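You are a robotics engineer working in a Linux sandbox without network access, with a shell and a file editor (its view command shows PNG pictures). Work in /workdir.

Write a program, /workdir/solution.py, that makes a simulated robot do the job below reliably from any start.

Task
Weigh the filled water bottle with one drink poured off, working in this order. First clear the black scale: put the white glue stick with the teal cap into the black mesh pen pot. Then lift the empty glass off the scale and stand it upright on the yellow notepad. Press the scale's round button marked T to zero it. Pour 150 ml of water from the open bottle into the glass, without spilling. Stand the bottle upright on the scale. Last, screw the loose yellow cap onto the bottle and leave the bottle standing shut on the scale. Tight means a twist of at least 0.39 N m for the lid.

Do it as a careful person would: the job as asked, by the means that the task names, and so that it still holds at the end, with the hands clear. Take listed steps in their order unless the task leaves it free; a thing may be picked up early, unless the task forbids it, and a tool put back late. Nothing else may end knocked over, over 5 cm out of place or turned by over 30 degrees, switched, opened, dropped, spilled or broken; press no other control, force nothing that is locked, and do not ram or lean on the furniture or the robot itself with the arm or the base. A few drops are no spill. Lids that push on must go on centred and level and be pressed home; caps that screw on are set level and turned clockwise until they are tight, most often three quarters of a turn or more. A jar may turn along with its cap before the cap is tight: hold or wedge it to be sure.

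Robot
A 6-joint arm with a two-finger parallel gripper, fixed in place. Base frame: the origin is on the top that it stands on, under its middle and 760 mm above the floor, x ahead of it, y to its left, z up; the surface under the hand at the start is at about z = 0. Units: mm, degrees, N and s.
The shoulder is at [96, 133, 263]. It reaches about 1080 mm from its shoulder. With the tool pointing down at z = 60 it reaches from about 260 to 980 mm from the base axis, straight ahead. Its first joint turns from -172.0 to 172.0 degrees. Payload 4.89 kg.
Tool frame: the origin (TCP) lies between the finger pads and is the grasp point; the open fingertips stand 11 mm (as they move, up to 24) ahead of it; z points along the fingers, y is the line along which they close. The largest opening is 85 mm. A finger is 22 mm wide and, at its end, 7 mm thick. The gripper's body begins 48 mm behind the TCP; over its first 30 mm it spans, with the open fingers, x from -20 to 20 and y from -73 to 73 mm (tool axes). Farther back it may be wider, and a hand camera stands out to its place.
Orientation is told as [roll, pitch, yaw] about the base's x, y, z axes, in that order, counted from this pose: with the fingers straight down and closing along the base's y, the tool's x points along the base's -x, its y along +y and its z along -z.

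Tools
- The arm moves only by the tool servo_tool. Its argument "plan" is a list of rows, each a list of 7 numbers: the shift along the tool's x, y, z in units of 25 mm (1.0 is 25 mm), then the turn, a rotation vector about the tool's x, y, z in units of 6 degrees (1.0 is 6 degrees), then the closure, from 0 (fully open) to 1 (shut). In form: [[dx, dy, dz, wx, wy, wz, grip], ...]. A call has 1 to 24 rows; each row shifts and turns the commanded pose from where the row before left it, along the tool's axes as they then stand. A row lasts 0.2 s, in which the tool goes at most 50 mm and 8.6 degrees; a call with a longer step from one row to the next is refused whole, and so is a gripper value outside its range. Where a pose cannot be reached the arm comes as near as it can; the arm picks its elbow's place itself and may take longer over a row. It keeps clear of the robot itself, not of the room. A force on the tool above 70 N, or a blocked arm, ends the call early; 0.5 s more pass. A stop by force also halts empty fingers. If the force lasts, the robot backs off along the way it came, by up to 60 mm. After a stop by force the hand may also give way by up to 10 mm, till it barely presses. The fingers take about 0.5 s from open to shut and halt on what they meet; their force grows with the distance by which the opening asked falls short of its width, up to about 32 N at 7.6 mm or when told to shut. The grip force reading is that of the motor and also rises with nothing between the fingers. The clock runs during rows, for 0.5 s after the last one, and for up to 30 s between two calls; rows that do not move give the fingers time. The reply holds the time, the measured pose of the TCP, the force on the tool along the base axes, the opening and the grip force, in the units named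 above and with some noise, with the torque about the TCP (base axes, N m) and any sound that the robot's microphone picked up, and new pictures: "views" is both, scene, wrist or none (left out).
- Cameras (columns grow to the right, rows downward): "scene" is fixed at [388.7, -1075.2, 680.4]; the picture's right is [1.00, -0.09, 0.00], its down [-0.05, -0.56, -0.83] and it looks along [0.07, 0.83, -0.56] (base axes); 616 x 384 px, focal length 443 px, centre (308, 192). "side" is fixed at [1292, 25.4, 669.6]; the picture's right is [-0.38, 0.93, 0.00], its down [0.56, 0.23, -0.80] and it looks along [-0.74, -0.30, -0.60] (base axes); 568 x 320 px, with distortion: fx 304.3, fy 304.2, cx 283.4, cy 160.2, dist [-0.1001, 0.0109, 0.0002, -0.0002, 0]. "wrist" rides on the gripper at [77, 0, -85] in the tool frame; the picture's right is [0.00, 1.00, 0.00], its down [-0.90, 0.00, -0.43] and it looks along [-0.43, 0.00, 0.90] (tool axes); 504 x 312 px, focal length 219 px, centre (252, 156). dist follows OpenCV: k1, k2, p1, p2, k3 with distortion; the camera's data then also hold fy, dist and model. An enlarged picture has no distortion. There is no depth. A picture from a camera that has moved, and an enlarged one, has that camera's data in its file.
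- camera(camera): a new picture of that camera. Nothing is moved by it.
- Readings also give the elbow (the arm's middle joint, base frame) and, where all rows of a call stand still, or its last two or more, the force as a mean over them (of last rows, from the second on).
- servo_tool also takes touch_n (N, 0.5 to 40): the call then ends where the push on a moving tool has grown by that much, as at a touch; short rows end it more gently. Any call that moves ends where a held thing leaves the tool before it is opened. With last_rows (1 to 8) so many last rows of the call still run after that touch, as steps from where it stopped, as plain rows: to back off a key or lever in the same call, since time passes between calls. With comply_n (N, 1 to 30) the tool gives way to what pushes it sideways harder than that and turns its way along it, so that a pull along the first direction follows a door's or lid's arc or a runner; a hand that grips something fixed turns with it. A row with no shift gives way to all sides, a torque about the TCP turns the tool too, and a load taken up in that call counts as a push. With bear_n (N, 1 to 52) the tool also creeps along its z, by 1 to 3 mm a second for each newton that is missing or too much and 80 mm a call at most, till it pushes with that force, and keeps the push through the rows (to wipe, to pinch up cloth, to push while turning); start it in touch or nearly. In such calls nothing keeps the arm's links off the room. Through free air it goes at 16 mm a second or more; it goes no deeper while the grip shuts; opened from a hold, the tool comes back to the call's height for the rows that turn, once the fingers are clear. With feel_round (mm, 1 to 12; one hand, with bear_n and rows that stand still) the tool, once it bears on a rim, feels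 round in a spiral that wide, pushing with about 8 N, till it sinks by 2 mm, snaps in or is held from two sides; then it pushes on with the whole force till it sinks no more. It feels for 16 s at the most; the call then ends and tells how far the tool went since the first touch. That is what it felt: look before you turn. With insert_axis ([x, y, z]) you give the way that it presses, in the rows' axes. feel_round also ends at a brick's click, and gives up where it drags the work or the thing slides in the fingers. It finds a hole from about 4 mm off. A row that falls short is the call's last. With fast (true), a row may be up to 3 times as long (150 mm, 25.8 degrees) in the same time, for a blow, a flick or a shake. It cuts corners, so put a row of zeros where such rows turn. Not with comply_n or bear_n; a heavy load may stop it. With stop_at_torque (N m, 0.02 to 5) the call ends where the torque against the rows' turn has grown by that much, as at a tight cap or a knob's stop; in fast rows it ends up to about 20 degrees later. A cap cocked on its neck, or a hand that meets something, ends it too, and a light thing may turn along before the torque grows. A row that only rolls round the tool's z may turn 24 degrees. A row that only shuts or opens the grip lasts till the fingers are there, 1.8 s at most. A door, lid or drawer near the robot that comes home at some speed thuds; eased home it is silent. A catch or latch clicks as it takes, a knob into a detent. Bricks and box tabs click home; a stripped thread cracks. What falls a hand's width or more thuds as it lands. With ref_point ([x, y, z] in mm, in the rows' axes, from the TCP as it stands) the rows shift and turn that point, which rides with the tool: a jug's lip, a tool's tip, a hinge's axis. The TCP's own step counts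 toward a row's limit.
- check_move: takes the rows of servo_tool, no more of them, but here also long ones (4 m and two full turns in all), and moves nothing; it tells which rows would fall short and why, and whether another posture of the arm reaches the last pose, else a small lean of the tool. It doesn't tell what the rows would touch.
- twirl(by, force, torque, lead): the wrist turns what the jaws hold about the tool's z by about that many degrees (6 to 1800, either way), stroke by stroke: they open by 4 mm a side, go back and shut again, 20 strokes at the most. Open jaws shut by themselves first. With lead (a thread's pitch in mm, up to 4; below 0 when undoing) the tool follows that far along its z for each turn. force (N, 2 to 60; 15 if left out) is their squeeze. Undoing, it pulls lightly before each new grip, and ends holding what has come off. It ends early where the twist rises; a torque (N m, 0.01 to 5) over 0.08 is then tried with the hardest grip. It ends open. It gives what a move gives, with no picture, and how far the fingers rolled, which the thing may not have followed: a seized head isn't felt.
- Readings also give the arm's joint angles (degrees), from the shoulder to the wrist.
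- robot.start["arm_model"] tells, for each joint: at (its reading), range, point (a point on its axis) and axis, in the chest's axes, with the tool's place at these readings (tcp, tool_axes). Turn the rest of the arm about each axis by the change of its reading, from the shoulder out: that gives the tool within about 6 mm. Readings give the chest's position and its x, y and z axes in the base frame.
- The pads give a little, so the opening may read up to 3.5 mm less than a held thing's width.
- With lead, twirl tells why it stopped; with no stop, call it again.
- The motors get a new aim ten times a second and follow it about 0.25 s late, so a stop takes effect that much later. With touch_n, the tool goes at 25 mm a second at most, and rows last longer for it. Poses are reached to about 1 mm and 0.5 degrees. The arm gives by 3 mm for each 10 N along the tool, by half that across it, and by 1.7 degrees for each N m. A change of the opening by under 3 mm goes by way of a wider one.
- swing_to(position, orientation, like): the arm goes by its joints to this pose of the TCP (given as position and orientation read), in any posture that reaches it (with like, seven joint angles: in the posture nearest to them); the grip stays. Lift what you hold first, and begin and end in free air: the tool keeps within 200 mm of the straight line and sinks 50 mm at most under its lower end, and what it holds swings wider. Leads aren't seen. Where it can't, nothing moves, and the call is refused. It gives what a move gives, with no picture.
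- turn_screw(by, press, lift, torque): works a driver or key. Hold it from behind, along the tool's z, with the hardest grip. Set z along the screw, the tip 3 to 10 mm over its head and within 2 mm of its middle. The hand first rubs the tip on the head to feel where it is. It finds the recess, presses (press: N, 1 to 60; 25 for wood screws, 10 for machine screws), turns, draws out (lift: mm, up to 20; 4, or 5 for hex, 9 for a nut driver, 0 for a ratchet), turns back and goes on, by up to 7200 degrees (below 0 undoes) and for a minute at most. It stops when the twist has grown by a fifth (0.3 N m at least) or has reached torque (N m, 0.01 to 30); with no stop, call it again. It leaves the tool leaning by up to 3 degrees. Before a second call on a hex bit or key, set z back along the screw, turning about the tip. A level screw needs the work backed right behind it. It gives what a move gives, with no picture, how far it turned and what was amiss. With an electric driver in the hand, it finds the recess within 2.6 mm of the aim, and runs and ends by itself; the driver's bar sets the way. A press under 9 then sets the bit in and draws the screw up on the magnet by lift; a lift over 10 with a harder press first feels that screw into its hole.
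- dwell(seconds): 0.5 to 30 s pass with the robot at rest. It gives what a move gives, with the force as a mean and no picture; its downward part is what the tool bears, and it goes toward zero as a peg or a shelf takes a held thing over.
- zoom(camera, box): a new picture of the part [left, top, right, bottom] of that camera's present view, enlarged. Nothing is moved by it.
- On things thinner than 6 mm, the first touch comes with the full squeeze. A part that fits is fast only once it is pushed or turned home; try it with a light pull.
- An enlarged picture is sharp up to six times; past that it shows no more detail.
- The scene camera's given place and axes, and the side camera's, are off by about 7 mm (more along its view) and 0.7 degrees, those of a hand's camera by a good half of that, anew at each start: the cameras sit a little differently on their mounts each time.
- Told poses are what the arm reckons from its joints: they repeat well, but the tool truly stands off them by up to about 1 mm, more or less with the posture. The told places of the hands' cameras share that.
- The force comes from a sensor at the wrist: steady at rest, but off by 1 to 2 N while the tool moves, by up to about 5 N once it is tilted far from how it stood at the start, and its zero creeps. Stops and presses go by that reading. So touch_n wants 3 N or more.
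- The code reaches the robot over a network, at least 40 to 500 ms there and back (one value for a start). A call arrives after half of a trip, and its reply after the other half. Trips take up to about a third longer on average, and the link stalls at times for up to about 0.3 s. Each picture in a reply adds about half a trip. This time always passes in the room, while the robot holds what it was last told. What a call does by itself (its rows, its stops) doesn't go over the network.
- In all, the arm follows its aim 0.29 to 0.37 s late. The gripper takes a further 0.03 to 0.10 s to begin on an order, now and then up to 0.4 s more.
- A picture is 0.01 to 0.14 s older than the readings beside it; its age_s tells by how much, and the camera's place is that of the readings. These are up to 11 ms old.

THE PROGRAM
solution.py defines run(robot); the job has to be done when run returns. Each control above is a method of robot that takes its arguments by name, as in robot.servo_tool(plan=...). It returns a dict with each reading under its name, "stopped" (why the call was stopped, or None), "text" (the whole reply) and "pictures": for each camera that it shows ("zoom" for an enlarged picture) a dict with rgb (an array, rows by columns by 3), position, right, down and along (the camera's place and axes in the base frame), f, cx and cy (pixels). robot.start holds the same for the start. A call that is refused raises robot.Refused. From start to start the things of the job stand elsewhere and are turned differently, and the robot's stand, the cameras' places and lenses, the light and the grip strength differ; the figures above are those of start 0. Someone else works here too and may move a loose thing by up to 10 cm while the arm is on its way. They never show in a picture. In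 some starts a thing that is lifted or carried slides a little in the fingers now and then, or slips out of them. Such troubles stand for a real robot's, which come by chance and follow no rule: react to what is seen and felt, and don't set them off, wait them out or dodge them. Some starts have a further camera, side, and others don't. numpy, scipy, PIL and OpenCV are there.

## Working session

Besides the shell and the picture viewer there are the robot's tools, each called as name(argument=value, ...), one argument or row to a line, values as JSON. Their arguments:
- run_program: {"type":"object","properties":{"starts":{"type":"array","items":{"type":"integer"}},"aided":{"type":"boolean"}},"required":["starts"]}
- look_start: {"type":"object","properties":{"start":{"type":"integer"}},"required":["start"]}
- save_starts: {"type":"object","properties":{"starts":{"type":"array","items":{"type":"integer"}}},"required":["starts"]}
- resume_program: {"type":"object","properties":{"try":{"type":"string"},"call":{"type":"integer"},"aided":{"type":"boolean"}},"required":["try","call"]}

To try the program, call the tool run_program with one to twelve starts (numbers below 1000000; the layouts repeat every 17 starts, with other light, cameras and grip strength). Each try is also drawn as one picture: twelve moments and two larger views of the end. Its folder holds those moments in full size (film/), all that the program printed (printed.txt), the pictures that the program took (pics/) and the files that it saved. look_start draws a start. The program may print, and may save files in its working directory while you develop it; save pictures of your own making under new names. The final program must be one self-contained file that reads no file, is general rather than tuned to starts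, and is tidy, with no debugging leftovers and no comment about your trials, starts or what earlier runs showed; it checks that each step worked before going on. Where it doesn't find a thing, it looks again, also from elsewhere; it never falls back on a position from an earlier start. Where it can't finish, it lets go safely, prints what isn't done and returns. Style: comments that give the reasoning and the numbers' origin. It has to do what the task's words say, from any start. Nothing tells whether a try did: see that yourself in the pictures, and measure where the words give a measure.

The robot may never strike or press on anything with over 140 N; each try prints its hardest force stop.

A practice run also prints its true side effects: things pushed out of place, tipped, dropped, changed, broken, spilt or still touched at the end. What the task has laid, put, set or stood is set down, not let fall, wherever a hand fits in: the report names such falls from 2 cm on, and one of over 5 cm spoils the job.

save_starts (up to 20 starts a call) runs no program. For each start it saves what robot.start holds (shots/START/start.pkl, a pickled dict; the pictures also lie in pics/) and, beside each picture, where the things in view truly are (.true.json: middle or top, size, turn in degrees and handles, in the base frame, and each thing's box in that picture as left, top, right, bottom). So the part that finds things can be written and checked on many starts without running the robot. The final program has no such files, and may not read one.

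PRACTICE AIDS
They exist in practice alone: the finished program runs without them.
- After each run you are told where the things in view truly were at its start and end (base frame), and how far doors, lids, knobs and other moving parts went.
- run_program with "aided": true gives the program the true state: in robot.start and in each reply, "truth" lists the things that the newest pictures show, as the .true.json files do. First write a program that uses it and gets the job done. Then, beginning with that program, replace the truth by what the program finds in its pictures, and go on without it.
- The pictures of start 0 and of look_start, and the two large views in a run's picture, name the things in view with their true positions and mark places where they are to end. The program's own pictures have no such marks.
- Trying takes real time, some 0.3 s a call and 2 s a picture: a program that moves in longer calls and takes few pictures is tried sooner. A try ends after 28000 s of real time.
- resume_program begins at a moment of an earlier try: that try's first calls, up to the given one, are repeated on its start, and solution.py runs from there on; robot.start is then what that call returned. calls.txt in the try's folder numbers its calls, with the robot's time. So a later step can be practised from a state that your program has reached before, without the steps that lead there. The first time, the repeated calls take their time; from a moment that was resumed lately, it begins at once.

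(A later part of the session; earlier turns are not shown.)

```bash
cd /workdir/dev; ls; wc -l src/*; cat build.sh; cat src/10_geometry.py src/15_things.py
```

```text
a.out
b.out
base0.py
build.sh
cfg_.py
data.py
devlog.py
disp.py
e1.py
e2.py
e3.py
e4.py
e5.py
e6.py
e7.py
e8.py
e_1.py
e_10.py
e_11.py
e_12.py
e_13.py
e_14.py
e_2.py
e_3.py
e_4.py
e_5.py
e_6.py
e_7.py
e_8.py
e_9.py
ed.py
exp_head.py
eye_truth.py
favg.pkl
hooks.py
inj.py
lint.py
mkresume.py
offl.py
p1.py
pourlib.py
r_.py
refcal.pkl
refcal.py
s1.py
s10.py
s11.py
s12.py
s13.py
s14.py
s15.py
s16.py
s17.py
s18.py
s2.py
s20.py
s21.py
s22.py
s23.py
s3.py
s4.py
s5.py
s6.py
s7.py
s8.py
s9.py
slides.py
src
src_old3
src_old4
src_old5
src_old6
summ.py
t1.py
t10.py
t11.py
t12.py
t13.py
t14.py
t15.py
t16.py
t17.py
t18.py
t19.py
t2.py
t20.py
t21.py
t22.py
t23.py
t24.py
t3.py
t4.new
t4.new2
t4.new3
t4.out
t4.py
t5.py
t6.py
t7.py
t8.new
t8.py
t9.py
tr.py
tri.py
tw.py
v1.py
v2.py
v3.py
v4.py
v5.py
v6.py
vz.py
w1.py
w10.py
w2.py
w3.py
w4.py
w5.py
w6.py
w7.py
w8.py
w9.py
x1.py
x2.py
x3.py
x4.py
x5.py
x6.py
x7.py
   92 src/10_geometry.py
   34 src/15_things.py
  115 src/20_kin.py
   83 src/25_room.py
  206 src/27_paths.py
  236 src/28_ways.py
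  110 src/30_arm.py
   96 src/40_views.py
  233 src/42_shapes.py
   64 src/44_stereo.py
  227 src/46_eye.py
  221 src/50_porter.py
  239 src/60_job.py
 1956 total
#!/bin/bash
# usage: build.sh dev|final [extra hook files]
cd /workdir/dev
if [ "$1" = final ]; then cat src/*.py > ../solution.py
else shift; cat src/*.py hooks.py "$@" > ../solution.py; fi
python3 -m py_compile ../solution.py && wc -l ../solution.py; rm -rf ../__pycache__
"""Clear and zero a scale, pour 150 ml from a bottle, stand it on the scale and screw it shut.

Things are found by laying their known shapes over pictures of the wrist camera. Each carry is
planned as a whole against a ball model of the arm, each target is looked at again just before it
is touched, and each load is set down by feel. After a slip or a miss the hand is freed, the desk
is searched afresh and the step is begun again. Units are mm, degrees, N and s, in the base frame.
"""

import contextlib
import itertools
import math
from collections import namedtuple

import cv2
import numpy as np
from scipy.spatial import cKDTree
from scipy.spatial.transform import Rotation

UP = np.array([0.0, 0.0, 1.0])
CUBE = np.array(list(itertools.product((-1.0, 1.0), repeat=3)))
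FINGERS_DOWN = np.diag([-1.0, 1.0, -1.0])  # tool axes at roll = pitch = yaw = 0


class Trouble(Exception):
    """A step could not be done; the text says why."""


# --------------------------------------------------------------------------
# Geometry. A pose is (position, axes); a path is (positions, axes) as arrays.
# --------------------------------------------------------------------------

def turn(axis, degrees):
    axis = np.asarray(axis, float)
    return Rotation.from_rotvec(axis / np.linalg.norm(axis) * math.radians(degrees)).as_matrix()


def heading(degrees):
    return np.array([math.cos(math.radians(degrees)), math.sin(math.radians(degrees)), 0.0])


def bearing(vector):
    return math.degrees(math.atan2(vector[1], vector[0]))


def wrap(degrees):
    return (degrees + 180.0) % 360.0 - 180.0


def at_height(point, z):
    return np.array([point[0], point[1], z], float)


def apart(a, b):
    """Horizontal distance."""
    return math.hypot(a[0] - b[0], a[1] - b[1])


def tool_axes(azimuth, lean, camera_on_top=False):
    """Fingers leaning `lean` degrees from straight down towards `azimuth`, closing level."""
    axes = turn(UP, azimuth) @ turn([0, 1, 0], -lean) @ FINGERS_DOWN
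    return axes @ turn(UP, 180) if camera_on_top else axes


def straight(start, end, step=12.0):
    """Path along a straight line, turning the short way, sampled every `step` mm or 3 degrees."""
    spin = Rotation.from_matrix(start[1].T @ end[1]).as_rotvec()
    count = max(np.linalg.norm(end[0] - start[0]) / step, np.degrees(np.linalg.norm(spin)) / 3)
    share = np.linspace(0, 1, int(count) + 2)[:, None]
    return (start[0] + share * (end[0] - start[0]),
            start[1] @ Rotation.from_rotvec(share * spin).as_matrix())


def chain(*paths):
    return np.concatenate([p[0] for p in paths]), np.concatenate([p[1] for p in paths])


def through(*poses):
    return chain(*[straight(a, b) for a, b in zip(poses, poses[1:])])


def backwards(path):
    return path[0][::-1], path[1][::-1]


def pose_of(path, index):
    return path[0][index], path[1][index]


def shifted(pose, by):
    return pose[0] + by, pose[1]


# --------------------------------------------------------------------------
# The things of the job: their make, in mm. Where they are comes from pictures alone.
# Each is given by its foot: the point under its middle, on whatever it rests on.
# --------------------------------------------------------------------------

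STICK_RADIUS, STICK_HEIGHT, STICK_CAP = 12.4, 97.0, 40.0
POT_RADIUS, POT_HEIGHT, POT_FLOOR = 40.0, 98.0, 4.0
GLASS_RADIUS, GLASS_HEIGHT = 39.0, 92.0
GLASS_FLOOR, GLASS_BORE = 14.4, 3.8  # the second in ml for each mm of water
PAD_SIZE, PAD_HEIGHT = (105.0, 127.0), 8.0  # its yellow sheet, without the binding
SCALE_SIZE, SCALE_HEIGHT = (167.0, 216.0), 18.0  # its top, inside the rounded edge
# Places on the scale, from its middle: to the right and away from someone who reads it.
PAN, BUTTON, DISPLAY = (0.0, 18.0), (55.0, -86.0), (0.0, -86.0)
DISPLAY_SIZE, BUTTON_HEIGHT = (61.0, 25.0), 21.0
CAP_RADIUS, CAP_HEIGHT = 16.0, 13.0
BOTTLE_HEIGHT, LIP_RADIUS = 213.0, 13.0
COLLAR_RADIUS, COLLAR_HEIGHT = 15.5, 199.6  # the yellow ring under the thread
CAP_TOP = BOTTLE_HEIGHT + 4.3  # over the bottle's foot, once the cap is screwed down
BOTTLE_OUTLINE = np.array([(0, 32), (140, 32), (190, 16.5), (202, 16.5), (203, 14), (213, 14)])

# Upright cylinders (radius, height) that enclose each thing, for the collision tests.
BULK = {"stick": [(13, STICK_HEIGHT)], "pot": [(41, POT_HEIGHT + 4)], "cap": [(17, CAP_HEIGHT)],
        "glass": [(41, GLASS_HEIGHT)], "bottle": [(33, 165), (22, 190), (18, BOTTLE_HEIGHT + 4)]}
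# Mean radius and length of the things that may be taken up again after a fall.
SIZES = {"stick": (STICK_RADIUS, STICK_HEIGHT), "glass": (37.5, GLASS_HEIGHT),
         "cap": (CAP_RADIUS, CAP_HEIGHT)}


def middle_height(name, tilt):
    """A thing's tilt is 0 when it stands, 90 when it lies and 180 when it is upside down."""
    radius, length = SIZES[name]
    return radius if tilt == 90 else length / 2
```

```bash
cd /workdir/dev; cat src/42_shapes.py src/44_stereo.py src/46_eye.py
```

```text
# --------------------------------------------------------------------------
# Finding things by laying their known shapes over the pictures
# --------------------------------------------------------------------------

# A mark is a point on a thing, in polar form about its upright axis:
# (height, radius, angle, swing, flare, its edge's direction outward, round and up, weight).
# On a round thing angles count from the camera's side, and `swing` adds that share of the angle
# at which the outline lies. This angle depends on `flare`, the wall's widening per mm of height.

def ring(height, radius, weight=1.0, count=20):
    return [(height, radius, 2 * math.pi * i / count, 0, 0, 0, 1, 0, weight / count)
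            for i in range(count)]


def near_arc(height, radius, weight=1.0, count=10):
    return [(height, radius, 0, swing, 0, 0, 1, 0, weight / count)
            for swing in np.linspace(-0.9, 0.9, count)]


def walls(low, high, weight=1.0, count=6):
    """Both outlines between two (height, radius) levels."""
    flare = (high[1] - low[1]) / (high[0] - low[0])
    return [(height, radius, 0, swing, flare, flare, 0, 1, weight / 2 / count)
            for height, radius in np.linspace(low, high, count) for swing in (-1, 1)]


def line(start, end, weight=1.0, count=8):
    dx, dy, dz = np.subtract(end, start) / math.dist(start, end)
    return [(z, math.hypot(x, y), a, 0, 0, dx * math.cos(a) + dy * math.sin(a),
             dy * math.cos(a) - dx * math.sin(a), dz, weight / count)
            for x, y, z in np.linspace(start, end, count) for a in [math.atan2(y, x)]]


def frame(middle, size, height, corner, weight=1.0, count=8):
    """The sides of a level rectangle, less `corner` mm at each end."""
    (x, y), (a, b), marks = middle, np.divide(size, 2), []
    for s in (-1, 1):
        marks += line((x - a + corner, y + s * b, height), (x + a - corner, y + s * b, height),
                      weight / 4, count)
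        marks += line((x + s * a, y - b + corner, height), (x + s * a, y + b - corner, height),
                      weight / 4, count)
    return marks


def spots(points, weight=1.0):
    """Marks for a colour; with a negative weight, the colour should be absent there."""
    return [(z, math.hypot(x, y), math.atan2(y, x), 0, 0, 0, 0, 0, weight / len(points))
            for x, y, z in points]


def circle(height, radius, angles=range(0, 360, 45)):
    return [radius * heading(angle) + height * UP for angle in angles]


def grid(xs, ys, height):
    return [(x, y, height) for x in xs for y in ys]


class Shape:
    """The edges and coloured spots by which a thing is known.

    `grain` is the size in mm of the finest detail that matters: pictures are blurred to it.
    `enough` is the least fit that is believed, about two thirds of a clear sighting's.
    `focus` is the (height, half width) to be enlarged. A shape that is not round has `turns`,
    the bearings worth trying.
    """

    def __init__(self, edges, colours=None, grain=1.0, enough=0.0, focus=None, turns=None):
        self.edges = np.array(edges, float)
        self.colours = {name: np.array(marks, float) for name, marks in (colours or {}).items()}
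        self.grain, self.enough, self.focus, self.turns = grain, enough, focus, turns

    def place(self, marks, view, feet, axes):
        """Points and directions of the marks for an array of poses, and their weights."""
        height, radius, angle, swing, flare, outward, around, up, weight = marks.T
        angle, weight = np.tile(angle, (len(feet), 1)), np.tile(weight, (len(feet), 1))
        if self.turns is None:
            x, y, z = np.einsum("ni,nij->jn", view.position - feet, axes)[:, :, None]
            share = (radius + flare * (z - height)) / (np.hypot(x, y) + 1e-6)
            outline = np.arccos(np.clip(share, -1, 1))
            angle += np.arctan2(y, x) + swing * outline
            weight *= np.where(swing == 0, 1, np.minimum(outline, 1))  # from above no wall shows
        cos, sin, into_base = np.cos(angle), np.sin(angle), axes.transpose(0, 2, 1)
        points = np.dstack([radius * cos, radius * sin, height + 0 * cos])
        ways = np.dstack([outward * cos - around * sin, outward * sin + around * cos, up + 0 * cos])
        return feet[:, None] + points @ into_base, ways @ into_base, weight

    def edge_fit(self, views, feet, axes, grain):
        """For each pose, near 1 if the pictures have edges all along the shape's, 0 by chance."""
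        total, seen = 0, 0.25 * self.edges[:, -1].sum()  # little in view is little evidence
        for view in views:
            points, ways, weight = self.place(self.edges, view, feet, axes)
            places = view.project(points)
            du, dv = np.moveaxis(view.project(points + 0.1 * ways) - places, -1, 0)
            pixels = grain * view.f / np.linalg.norm(np.nan_to_num(points[0, 0]) - view.position)
            found = sample(view.edges(min(max(round(pixels), 1), 5)), places)
            along = found[..., 0] * (dv ** 2 - du ** 2) - found[..., 1] * 2 * du * dv
            total += (weight * along / (du ** 2 + dv ** 2 + 1e-12)).sum(axis=1)
            seen += (weight * found[..., 2]).sum(axis=1)
        return total / seen

    def colour_fit(self, views, feet, axes):
        """For each pose, up to 1 if the colours are where they belong and nowhere else."""
        total, seen = np.zeros(len(feet)), 0.25
        for view, (colour, marks) in itertools.product(views, self.colours.items()):
            points, _, weight = self.place(marks, view, feet, axes)
            found = sample(view.likeness(colour), view.project(points))
            total += (weight * found[..., 0]).sum(axis=1)
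            seen += (np.maximum(weight, 0) * found[..., 1]).sum(axis=1)
        return total / seen

    def best_pose(self, views, poses, ranges, steps):
        """The point of a lattice over `ranges` whose poses(points) fits best, and the belief in it.

        Colours sift the lattice first, since they are cheap and change slowly. The few best
        places are then climbed, with the pictures blurred less and less. A belief of 1 will do.
        """
        def fit(points, grain):
            feet, axes = poses(points)
            return np.nan_to_num(self.edge_fit(views, feet, axes, grain)
                                 + 0.5 * self.colour_fit(views, feet, axes))

        def in_parts(function, points):
            return np.concatenate([function(points[i:i + 4000])
                                   for i in range(0, len(points), 4000)])

        steps, peaks = np.array(steps, float), []
        points = np.stack(np.meshgrid(*[np.arange(low, high + 1e-3, step or 1) for (low, high), step
                                        in zip(ranges, steps)]), axis=-1).reshape(-1, len(steps))
        if self.colours and len(points) > 2000:
            sifted = in_parts(lambda p: self.colour_fit(views, *poses(p)), points)
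            points = points[np.argsort(-sifted)[:2000]]
        fits = in_parts(lambda p: fit(p, steps[0] / 1.5), points)
        for _ in range(4):
            start = points[np.argmax(fits)]
            fits[(np.abs(points - start) <= 3 * steps).all(axis=1)] = -9
            near, _ = climb(lambda p: fit(p, 2 * self.grain), start, steps / 2, 2)
            peaks.append(climb(lambda p: fit(p, self.grain), near, steps / 4, 5))
        point, best = max(peaks, key=lambda peak: peak[1])
        return point, best / self.enough


def climb(fit, start, steps, rounds):
    """Maximise fit(array of points) over a shrinking lattice round the best point so far."""
    lattice = np.array(list(itertools.product(*[(0, -s, s) if s else (0,) for s in steps])))
    for size in np.repeat(0.6 ** np.arange(rounds), 2):
        points = start + size * lattice
        fits = fit(points)
        start = points[np.argmax(fits)]
    return start, fits.max()


# Here an upright cap shows its lit top, and an upturned one the shade of its inner wall.
CAP_FAR_SIDE = circle(CAP_HEIGHT, 8, range(140, 221, 20))

SHAPES = {
    "scale": Shape(
        frame((0, 0), SCALE_SIZE, SCALE_HEIGHT, 20)
        + frame(DISPLAY, DISPLAY_SIZE, SCALE_HEIGHT, 3, 0.5, 4),
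        {"black": spots(grid((-70, 70), (-45, 20, 80), SCALE_HEIGHT))
         + spots(grid((-100, 100), (-70, 70), 0) + grid((-50, 50), (-125, 125), 0), -1)
         + spots(grid((-25, 25), (-94, -78), SCALE_HEIGHT), -0.3)},
        grain=2.0, enough=0.8, focus=(SCALE_HEIGHT, 150), turns=360),
    "pad": Shape(
        frame((0, 0), PAD_SIZE, PAD_HEIGHT, 4),
        {"pale yellow": spots(grid((-43, 43), (-54, 0, 54), PAD_HEIGHT))
         + spots(grid((-63, 63), (-40, 40), 0) + grid((-30, 30), (-75, 75), 0), -1)},
        grain=1.6, enough=0.65, focus=(PAD_HEIGHT, 100), turns=180),
    "pot": Shape(
        ring(POT_HEIGHT - 2, POT_RADIUS, 1, 24) + ring(POT_FLOOR, POT_RADIUS, 0.6)
        + walls((10, POT_RADIUS), (90, POT_RADIUS), 0.4),
        {"black": spots(circle(POT_FLOOR, 27))},
        grain=1.6, enough=0.65, focus=(55, 80)),
    "bottle": Shape(
        near_arc(COLLAR_HEIGHT - 1.9, COLLAR_RADIUS, 0.5) + near_arc(COLLAR_HEIGHT + 1.9, 15.2, 0.5)
        + ring(BOTTLE_HEIGHT - 0.5, 12.2, 0.5) + walls((12, 31.7), (128, 31.7), 0.8, 8)
        + walls((146, 27.5), (182, 14.6), 0.5),
        {"yellow": spots(circle(COLLAR_HEIGHT, COLLAR_RADIUS, range(-80, 81, 20)))
         + spots([(0, 0, BOTTLE_HEIGHT), (22, 0, 160), (12, 20, 190), (12, -20, 190)], -1)},
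        grain=0.8, enough=0.38, focus=(COLLAR_HEIGHT, 45)),
    "glass": Shape(
        ring(GLASS_HEIGHT, 38.5, 1, 32) + near_arc(2, 35.7, 0.3) + walls((6, 36), (80, 39.3), 0.5),
        grain=1.2, enough=0.33, focus=(60, 75)),
    "stick": Shape(
        ring(94.5, STICK_RADIUS, 0.6, 12) + near_arc(STICK_HEIGHT - STICK_CAP, STICK_RADIUS, 0.3, 6)
        + near_arc(0.5, STICK_RADIUS, 0.3, 6) + walls((5, STICK_RADIUS), (90, STICK_RADIUS)),
        {"teal": spots(grid([11], (-4, 4), 66) + grid([11], (-4, 4), 88) + grid([6], (-4, 4), 95))
         + spots(circle(STICK_HEIGHT, 22, (-100, 100)) + [(12, 0, 15)], -1)},
        grain=0.8, enough=0.62, focus=(55, 65)),
    "cap": Shape(
        ring(11, 15.2) + near_arc(0, CAP_RADIUS, 0.5) + ring(12.5, 10.3, 0.4, 12),
        {"yellow": spots(circle(CAP_HEIGHT, 12) + grid([15], (-5, 5), 6))
         + spots(circle(5, 26), -1), "dark": spots(CAP_FAR_SIDE, -0.6)},
        grain=0.5, enough=0.5, focus=(8, 35)),
}

# The other tilts in which a thing may come to rest after a fall. On its edge, the cap looks
# nearly the same from either side. Upside down it shows its open end and its pale liner.
FALLEN = {
    "stick": {90: SHAPES["stick"]},
    "glass": {90: Shape(SHAPES["glass"].edges, grain=1.2, enough=0.42)},
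    "cap": {90: Shape(near_arc(0.5, CAP_RADIUS) + near_arc(12, 15.6)
                      + walls((2, CAP_RADIUS), (11, CAP_RADIUS), 0.7, 3),
                      {"yellow": spots(circle(4, 16, range(-60, 61, 30))
                                       + circle(9, 16, range(-60, 61, 30)))
                       + spots(circle(6.5, 24, (-90, 90)) + [(16, 0, -14), (16, 0, 27)], -1)},
                      grain=0.5, enough=0.8),
            180: Shape(ring(12.5, 15.4) + ring(12.5, 13.8) + near_arc(1.5, 15, 0.4)
                       + ring(2, 9.9, 0.7, 12),
                       {"yellow": spots(circle(CAP_HEIGHT, 15) + grid([15], (-5, 5), 6))
                        + spots(circle(5, 26), -1) + spots(grid((-5, -1), (-4, 4), 2), -0.5),
                        "dark": spots(CAP_FAR_SIDE, 0.6)},
                       grain=0.5, enough=0.5)},
}

# The glass's rim, and the far edge of the water under it. That edge is seen through the open
# mouth, so no glass bends the line of sight.
RIM = Shape(ring(GLASS_HEIGHT, 38.5, 1, 48), grain=0.9, enough=0.33)
WATER = Shape([(0, 35.3, angle, 0, 0, 0, 1, 0, 1 / 24)
               for angle in np.radians(np.linspace(125, 235, 24))], grain=0.6, enough=0.33)

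# The pads of the open fingers, in tool axes: both long edges and both ends of the light side
# that faces the camera, and the tip and far edge of the gripping face.
FINGERS = Shape([mark for s in (-1, 1) for mark in
                 line((11, 49.4 * s, 6), (11, 49.7 * s, -24))
                 + line((11, 44.1 * s, 6), (11, 44.2 * s, -24))
                 + line((11, 44.8 * s, -25.8), (11, 48.3 * s, -25.8), 0.7)
                 + line((10.4, 43.5 * s, 9.7), (10.4, 48.5 * s, 9.7), 0.4)
                 + line((6, 42.4 * s, 10.5), (-6, 42.4 * s, 10.5), 0.7)
                 + line((-11, 43.1 * s, 5), (-11, 43.0 * s, -22))],
                grain=0.5, enough=0.45, turns=0)


# --------------------------------------------------------------------------
# Obstacles, by stereo from pictures taken side by side
# --------------------------------------------------------------------------

def surface_points(view, others):
    """Points on whatever `view` shows, found by sweeping a plane from 170 mm to infinity.

    A pixel counts where all the other views agree with it at one depth and at no other.
    """
    def lens(v):
        return np.array([[v.f, 0, v.middle[0]], [0, v.f, v.middle[1]], [0, 0, 1]])

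    def mean(image):
        return blurred(image, 2.2)

    baseline = max(np.linalg.norm(other.position - view.position) for other in others)
    nearness = np.arange(1 / 170, -1e-4, -0.7 / (view.f * baseline))  # 1 / depth, 0.7 px apart
    rays, own = np.linalg.inv(lens(view)), blurred(view.colours[..., 0], 0.6)
    own_mean = mean(own)
    own_spread = mean(own * own) - own_mean ** 2 + 0.008 ** 2  # the last term is the grain's
    match = np.full((len(nearness), *own.shape), 100, np.uint8)  # in per cent
    for other in others:
        image = np.dstack([blurred(other.colours[..., 0], 0.6), other.free])
        spin, shift = other.axes.T @ view.axes, other.axes.T @ (view.position - other.position)
        for layer, near in zip(match, nearness):
            grey, free = cv2.split(cv2.warpPerspective(
                image, lens(other) @ (spin + np.outer(shift, near * UP)) @ rays, own.shape[::-1],
                flags=cv2.INTER_LINEAR | cv2.WARP_INVERSE_MAP))
            grey_mean = mean(grey)
            alike = (2 * (mean(grey * own) - grey_mean * own_mean)
                     / (own_spread + mean(grey * grey) - grey_mean ** 2))
            np.minimum(layer, np.uint8(100 * np.clip(alike, 0, 1) * (mean(free) > 0.98)), out=layer)
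    best, top = match.argmax(axis=0), match.max(axis=0)
    for offset in range(-5, 6):
        np.put_along_axis(match, np.clip(best + offset, 0, len(match) - 1)[None], 0, axis=0)
    down, across = np.gradient(own)
    sure = ((top >= 60) & (top - match.max(axis=0) > 15) & (mean(view.free) > 0.98)
            & (mean(across ** 2) > 0.2 * mean(down ** 2))  # an edge along the baseline has no depth
            & (nearness[best] > 1 / 1100))                 # farther than the arm reaches
    layers = np.where(sure, best, -99).astype(np.int16)
    cv2.filterSpeckles(layers, -99, 40, 1)  # chance matches come in specks; real edges are long
    rows, columns = np.nonzero(layers >= 0)
    local = np.c_[columns, rows, np.ones(len(rows))] @ rays.T / nearness[best[rows, columns], None]
    return view.position + local @ view.axes.T


def clutter_points(rows, room):
    """Points on what stands on the desk besides the job's things, from rows of views."""
    clouds = []
    for left, middle, right in [row[i:i + 3] for row in rows for i in range(len(row) - 2)]:
        points = surface_points(middle, (left, right))
        # The scale's gloss and what stands on it throw false points all round it.
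        by_scale = np.linalg.norm(points - room.on_scale((0, 0), 30), axis=1) < 165
        points = points[(points[:, 2] > 35) & ~by_scale & (room.gaps(points, 0, ()) > 35)]
        cells, counts = np.unique(np.round(points / 10), axis=0, return_counts=True)
        clouds.append(10 * cells[counts >= 2])
    # Other false points do not come back in a second sweep.
    kept = np.vstack([cloud[cKDTree(np.vstack(clouds[:i] + clouds[i + 1:])).query(cloud)[0] < 25]
                      for i, cloud in enumerate(clouds)])
    # Tall things were seen from afar and in part only, so they are made 20 mm wider.
    tall = kept[kept[:, 2] > 150]
    return np.vstack([kept] + [tall + 20 * heading(angle) for angle in range(0, 360, 60)])


# --------------------------------------------------------------------------
# Looking
# --------------------------------------------------------------------------

class Lost(Trouble):
    """A thing is not to be seen where it was, nor near there."""


Sighting = namedtuple("Sighting", "foot turn tilt belief")


def row_of_views(first, last, count, azimuth, lean=0):
    """Tool poses side by side, given by the camera's (x, y), with the hand above all things."""
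    axes = tool_axes(azimuth, lean)
    return [(at_height(place, 510) - axes @ [77, 0, -85], axes)
            for place in np.linspace(first, last, count)]


# The desk's free strip lies to the robot's right. It is seen from both sides, since a tall thing
# hides a small one. Two more rows look outward, for tall things such as a lamp.
OUTWARD_ROWS = [row_of_views((525, -164), (565, -276), 3, 20, 50),
                row_of_views((602, -351), (700, -420), 3, 55, 50)]
DESK_ROWS = [row_of_views((740, -420), (290, -420), 7, 90),
             row_of_views((390, -200), (720, -170), 4, -90)]
OTHER_ROWS = [row_of_views((670, -150), (600, -430), 3, 0),
              row_of_views((160, -500), (440, -120), 4, -20)]
DESK = ((50, 1150), (-560, 200))  # the part of it that the arm could reach, as x and y ranges
LANDMARKS = ("scale", "pad", "pot")  # large and plain enough to be found with a tilted camera
NUDGE = 115.0  # things may be moved by up to 100 mm while the arm is on its way


class Eye:
    """Takes pictures and keeps the room up to date from them."""

    def __init__(self, arm, room):
        self.arm, self.room, self.wood = arm, room, None
        told, (position, axes) = arm.reading["pictures"]["wrist"], arm.pose
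        camera = np.transpose([told["right"], told["down"], told["along"]])
        self.mount = (axes.T @ (told["position"] - position),
                      Rotation.from_matrix(axes.T @ camera).as_matrix())

    # ---- pictures ----

    def shoot(self, box=None):
        if box is None:
            self.arm.call("camera", camera="wrist")
        else:
            self.arm.call("zoom", camera="wrist", box=box)
        return View(self.arm.reading["pictures"]["wrist" if box is None else "zoom"], self.arm.pose)

    def prepared(self, view, load=()):
        view.wood = self.wood
        view.mount(self.mount)
        view.hide(finger_parts(self.arm.width))
        if len(load):
            view.hide([np.vstack([ball[:3] + 0.8 * ball[3] * CUBE for ball in load])])
        return view

    def enlarged(self, view, point, half, load=()):
        """Views for a close look: the given one, and if it gains anything an enlargement."""
        size = np.array(view.free.shape[::-1])
        reach = size / size[1] * max(half * view.f / np.linalg.norm(point - view.position), 30)
        if reach[1] > 0.4 * size[1]:
            return [view]
        middle = np.clip(view.project(point), reach + 1, size - reach - 1)
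        return [view, self.prepared(self.shoot([*map(float, middle - reach),
                                                *map(float, middle + reach)]), load)]

    # ---- the camera's true seat ----

    def calibrate(self, views):
        """Find the wood's colour, and the camera's place from where it sees the open fingers.

        The told place is off by several mm, but the glass leaves the fingers 3 mm a side.
        In the mean of several views the fingers stay sharp and the room melts away.
        """
        colours = np.vstack([view.colours[:150:2, ::2].reshape(-1, 3) for view in views])
        self.wood = np.median(colours[colours[:, 1] > np.percentile(colours[:, 1], 90) - 0.2], 0)
        mean = View({"rgb": np.mean([view.rgb for view in views], axis=0), "f": views[0].f,
                     "cx": views[0].middle[0] + 0.5, "cy": views[0].middle[1] + 0.5},
                    (np.zeros(3), np.eye(3)))
        mean.mount(self.mount)

        def poses(points):  # a shift in the camera's axes, and a roll about its line of sight
            roll = np.outer(points[:, 3], mean.axes[:, 2])
            return points[:, :3] @ mean.axes.T, Rotation.from_rotvec(roll, degrees=True).as_matrix()

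        point, belief = FINGERS.best_pose([mean], poses, ((-14, 14), (-14, 14), (-20, 20), (0, 0)),
                                          (1.5, 1.5, 2, 0.8))
        if belief >= 1:
            (shift,), (spin,) = poses(point[None])
            self.mount = spin.T @ (self.mount[0] - shift), spin.T @ self.mount[1]

    def level(self, one_side, other_side):
        """Take out the camera's tilt, which shifts things opposite ways in opposite views."""
        for _ in range(3):
            pairs = [[self.find(name, views, self.room.feet[name], 9)
                      for views in (one_side, other_side)]
                     for name in LANDMARKS if name in self.room.feet]
            misses = [a.foot - b.foot for a, b in pairs if min(a.belief, b.belief) > 0.8]
            if not misses:
                return
            view = one_side[0]
            right, down, _ = view.axes.T @ np.median(misses, axis=0) / 2 / view.tool[0][2]
            # Turning about the TCP leaves the fingers where they were seen.
            spin = Rotation.from_rotvec(self.mount[1] @ [down, -right, 0]).as_matrix()
            self.mount = spin @ self.mount[0], spin @ self.mount[1]
            for view in one_side + other_side:
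                view.mount(self.mount)

    # ---- finding things ----

    def find_tilted(self, name, tilt, views, ranges):
        """The best Sighting of a thing with a given tilt, within x and y ranges."""
        def poses(points):
            feet = np.c_[points[:, :2], self.room.ground(name, points[:, :2], tilt)]
            axes = Rotation.from_euler("z", points[:, 2], degrees=True).as_matrix()
            if tilt == 90:
                radius, length = SIZES[name]
                axes = axes @ turn([0, 1, 0], 90)
                feet += radius * UP - length / 2 * axes[:, :, 2]
            return feet, axes

        shape = FALLEN[name][tilt] if tilt else SHAPES[name]
        if tilt == 90 or shape.turns:
            # From close by a thing's ends may look alike, so a known bearing is only refined.
            known = self.room.turns.get(name)
            bearings = (0, shape.turns or 360) if known is None else (known - 70, known + 70)
            steps = (5, 5, 15) if tilt else (6 * shape.grain, 6 * shape.grain, 10)
        else:
            bearings, steps = (0, 0), (3, 3, 0)
        point, belief = shape.best_pose(views, poses, (*ranges, bearings), steps)
        foot = at_height(point, self.room.ground(name, point[None, :2], tilt)[0])
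        return Sighting(foot, point[2] if steps[2] else None, tilt, belief)

    def find(self, name, views, around=None, reach=NUDGE):
        """The best Sighting of a thing near a place, or anywhere on the desk."""
        ranges = DESK if around is None else [(c - reach, c + reach) for c in around[:2]]
        tilts = [0, *FALLEN.get(name, ())] if name in self.room.upset else [0]
        return max((self.find_tilted(name, tilt, views, ranges) for tilt in tilts),
                   key=lambda seen: seen.belief)

    def note(self, name, seen):
        room = self.room
        room.feet[name], room.turns[name], room.tilts[name] = seen.foot, seen.turn, seen.tilt

    def find_all(self, views, names):
        """Look for each thing where it is expected, then everywhere; returns those not found."""
        missing = []
        for name in names:
            expected = self.room.feet.get(name)
            if expected is None and name in ("stick", "glass"):
                expected = self.room.feet.get("scale")
            seen = self.find(name, views, expected, 150)
            if seen.belief < 1 and expected is not None:
                seen = self.find(name, views)
            if seen.belief < 1:
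                missing.append(name)
            else:
                self.note(name, seen)
        return missing

    def check(self, name, load=()):
        """Look closely at one thing from where the hand is, and note it; returns the views."""
        wide, before = self.prepared(self.shoot(), load), self.room.feet[name]
        height, half = SHAPES[name].focus
        # A faint thing may lose to a look-alike in the wide picture, so its old place is tried too.
        for reach in (NUDGE, 9):
            guess = self.find(name, [wide], before, reach)
            middle = guess.foot + (middle_height(name, guess.tilt) if guess.tilt else height) * UP
            views = self.enlarged(wide, middle, half, load)
            seen = self.find(name, views, guess.foot, 6)
            if seen.belief >= 1:
                self.note(name, seen)
                return views
        raise Lost(f"the {name} is not where it was")

    def stick_in_pot(self, views):
        """Whether most views show teal at one point inside the pot, however the stick leans."""
        inside = self.room.feet["pot"] + [[
            point for height in range(15, 90, 10) for radius in (0, 12, 20, 27)
            for point in circle(height, radius, range(0, 360, 20))]]
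        teal, seen = sum(sample(view.likeness("teal"), view.project(inside)) for view in views)[0].T
        return np.sort(teal / (seen + 0.25))[-3] > 0.4

    def water_in_glass(self, load):
        """Millilitres in the glass, from how far the water lies under the rim."""
        close, foot = self.check("glass", load)[-1:], self.room.feet["glass"]

        def upright(shifts):
            return foot + shifts, np.tile(np.eye(3), (len(shifts), 1, 1))

        (x, y, _), _ = RIM.best_pose(close, upright, ((-2, 2), (-2, 2), (0, 0)), (1, 1, 0))
        # Lower than 30 mm the glass's floor shows, which would pass for water.
        level, belief = WATER.best_pose(close, lambda levels: upright((x, y, 0) + levels * UP),
                                        [(30, GLASS_HEIGHT - 15)], [1])
        if belief < 1:
            raise Lost("no water is to be seen in the glass")
        return (level[0] - GLASS_FLOOR) * GLASS_BORE

    def bottle_in_hand(self, hold):
        """The hold as it is now: the bottle may have slid down or swung between the pads.

        Its yellow collar is right before the camera, so the band's width tells its distance.
        Glare may wash out one end, so the wider half counts; the fingers keep it centred.
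        """
        view = self.prepared(self.shoot())
        tcp, axes = view.tool
        yellow = cv2.erode(np.uint8(view.likeness("yellow")[..., 0] > 0.5), np.ones((5, 1)))
        yellow = cv2.morphologyEx(yellow, cv2.MORPH_CLOSE, np.ones((1, 41)))  # bridges glints
        left, top, width, height, _ = cv2.connectedComponentsWithStats(yellow)[2][1:].T
        # The band's lower edge, from the mouth; its grazed ends do not look yellow.
        edge = np.array(circle(COLLAR_HEIGHT - 2 - BOTTLE_HEIGHT, 14.9, range(0, 360, 10)))
        depths = np.arange(50, 105, 0.5)
        best = (6.0, hold)  # pixels by which the band's end and lower edge may miss
        for lean in hold.lean + np.arange(-20, 20, 0.5):
            places = view.project(tcp + (edge + depths[:, None, None] * UP)
                                  @ tool_axes(0, lean, True) @ axes.T)
            first, (last, lowest) = places[..., :1].min(axis=1), places.max(axis=1).T[..., None]
            misses = np.hypot(np.maximum(first - left + 0.5, left + width - 0.5 - last),
                              top + height + 1.5 - lowest)
            misses = np.where(width > 0.6 * (last - first), misses, 99).min(axis=1, initial=99)
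            if misses.min() < best[0]:
                best = misses.min(), hold._replace(depth=depths[misses.argmin()], lean=lean)
        return best[1]
```

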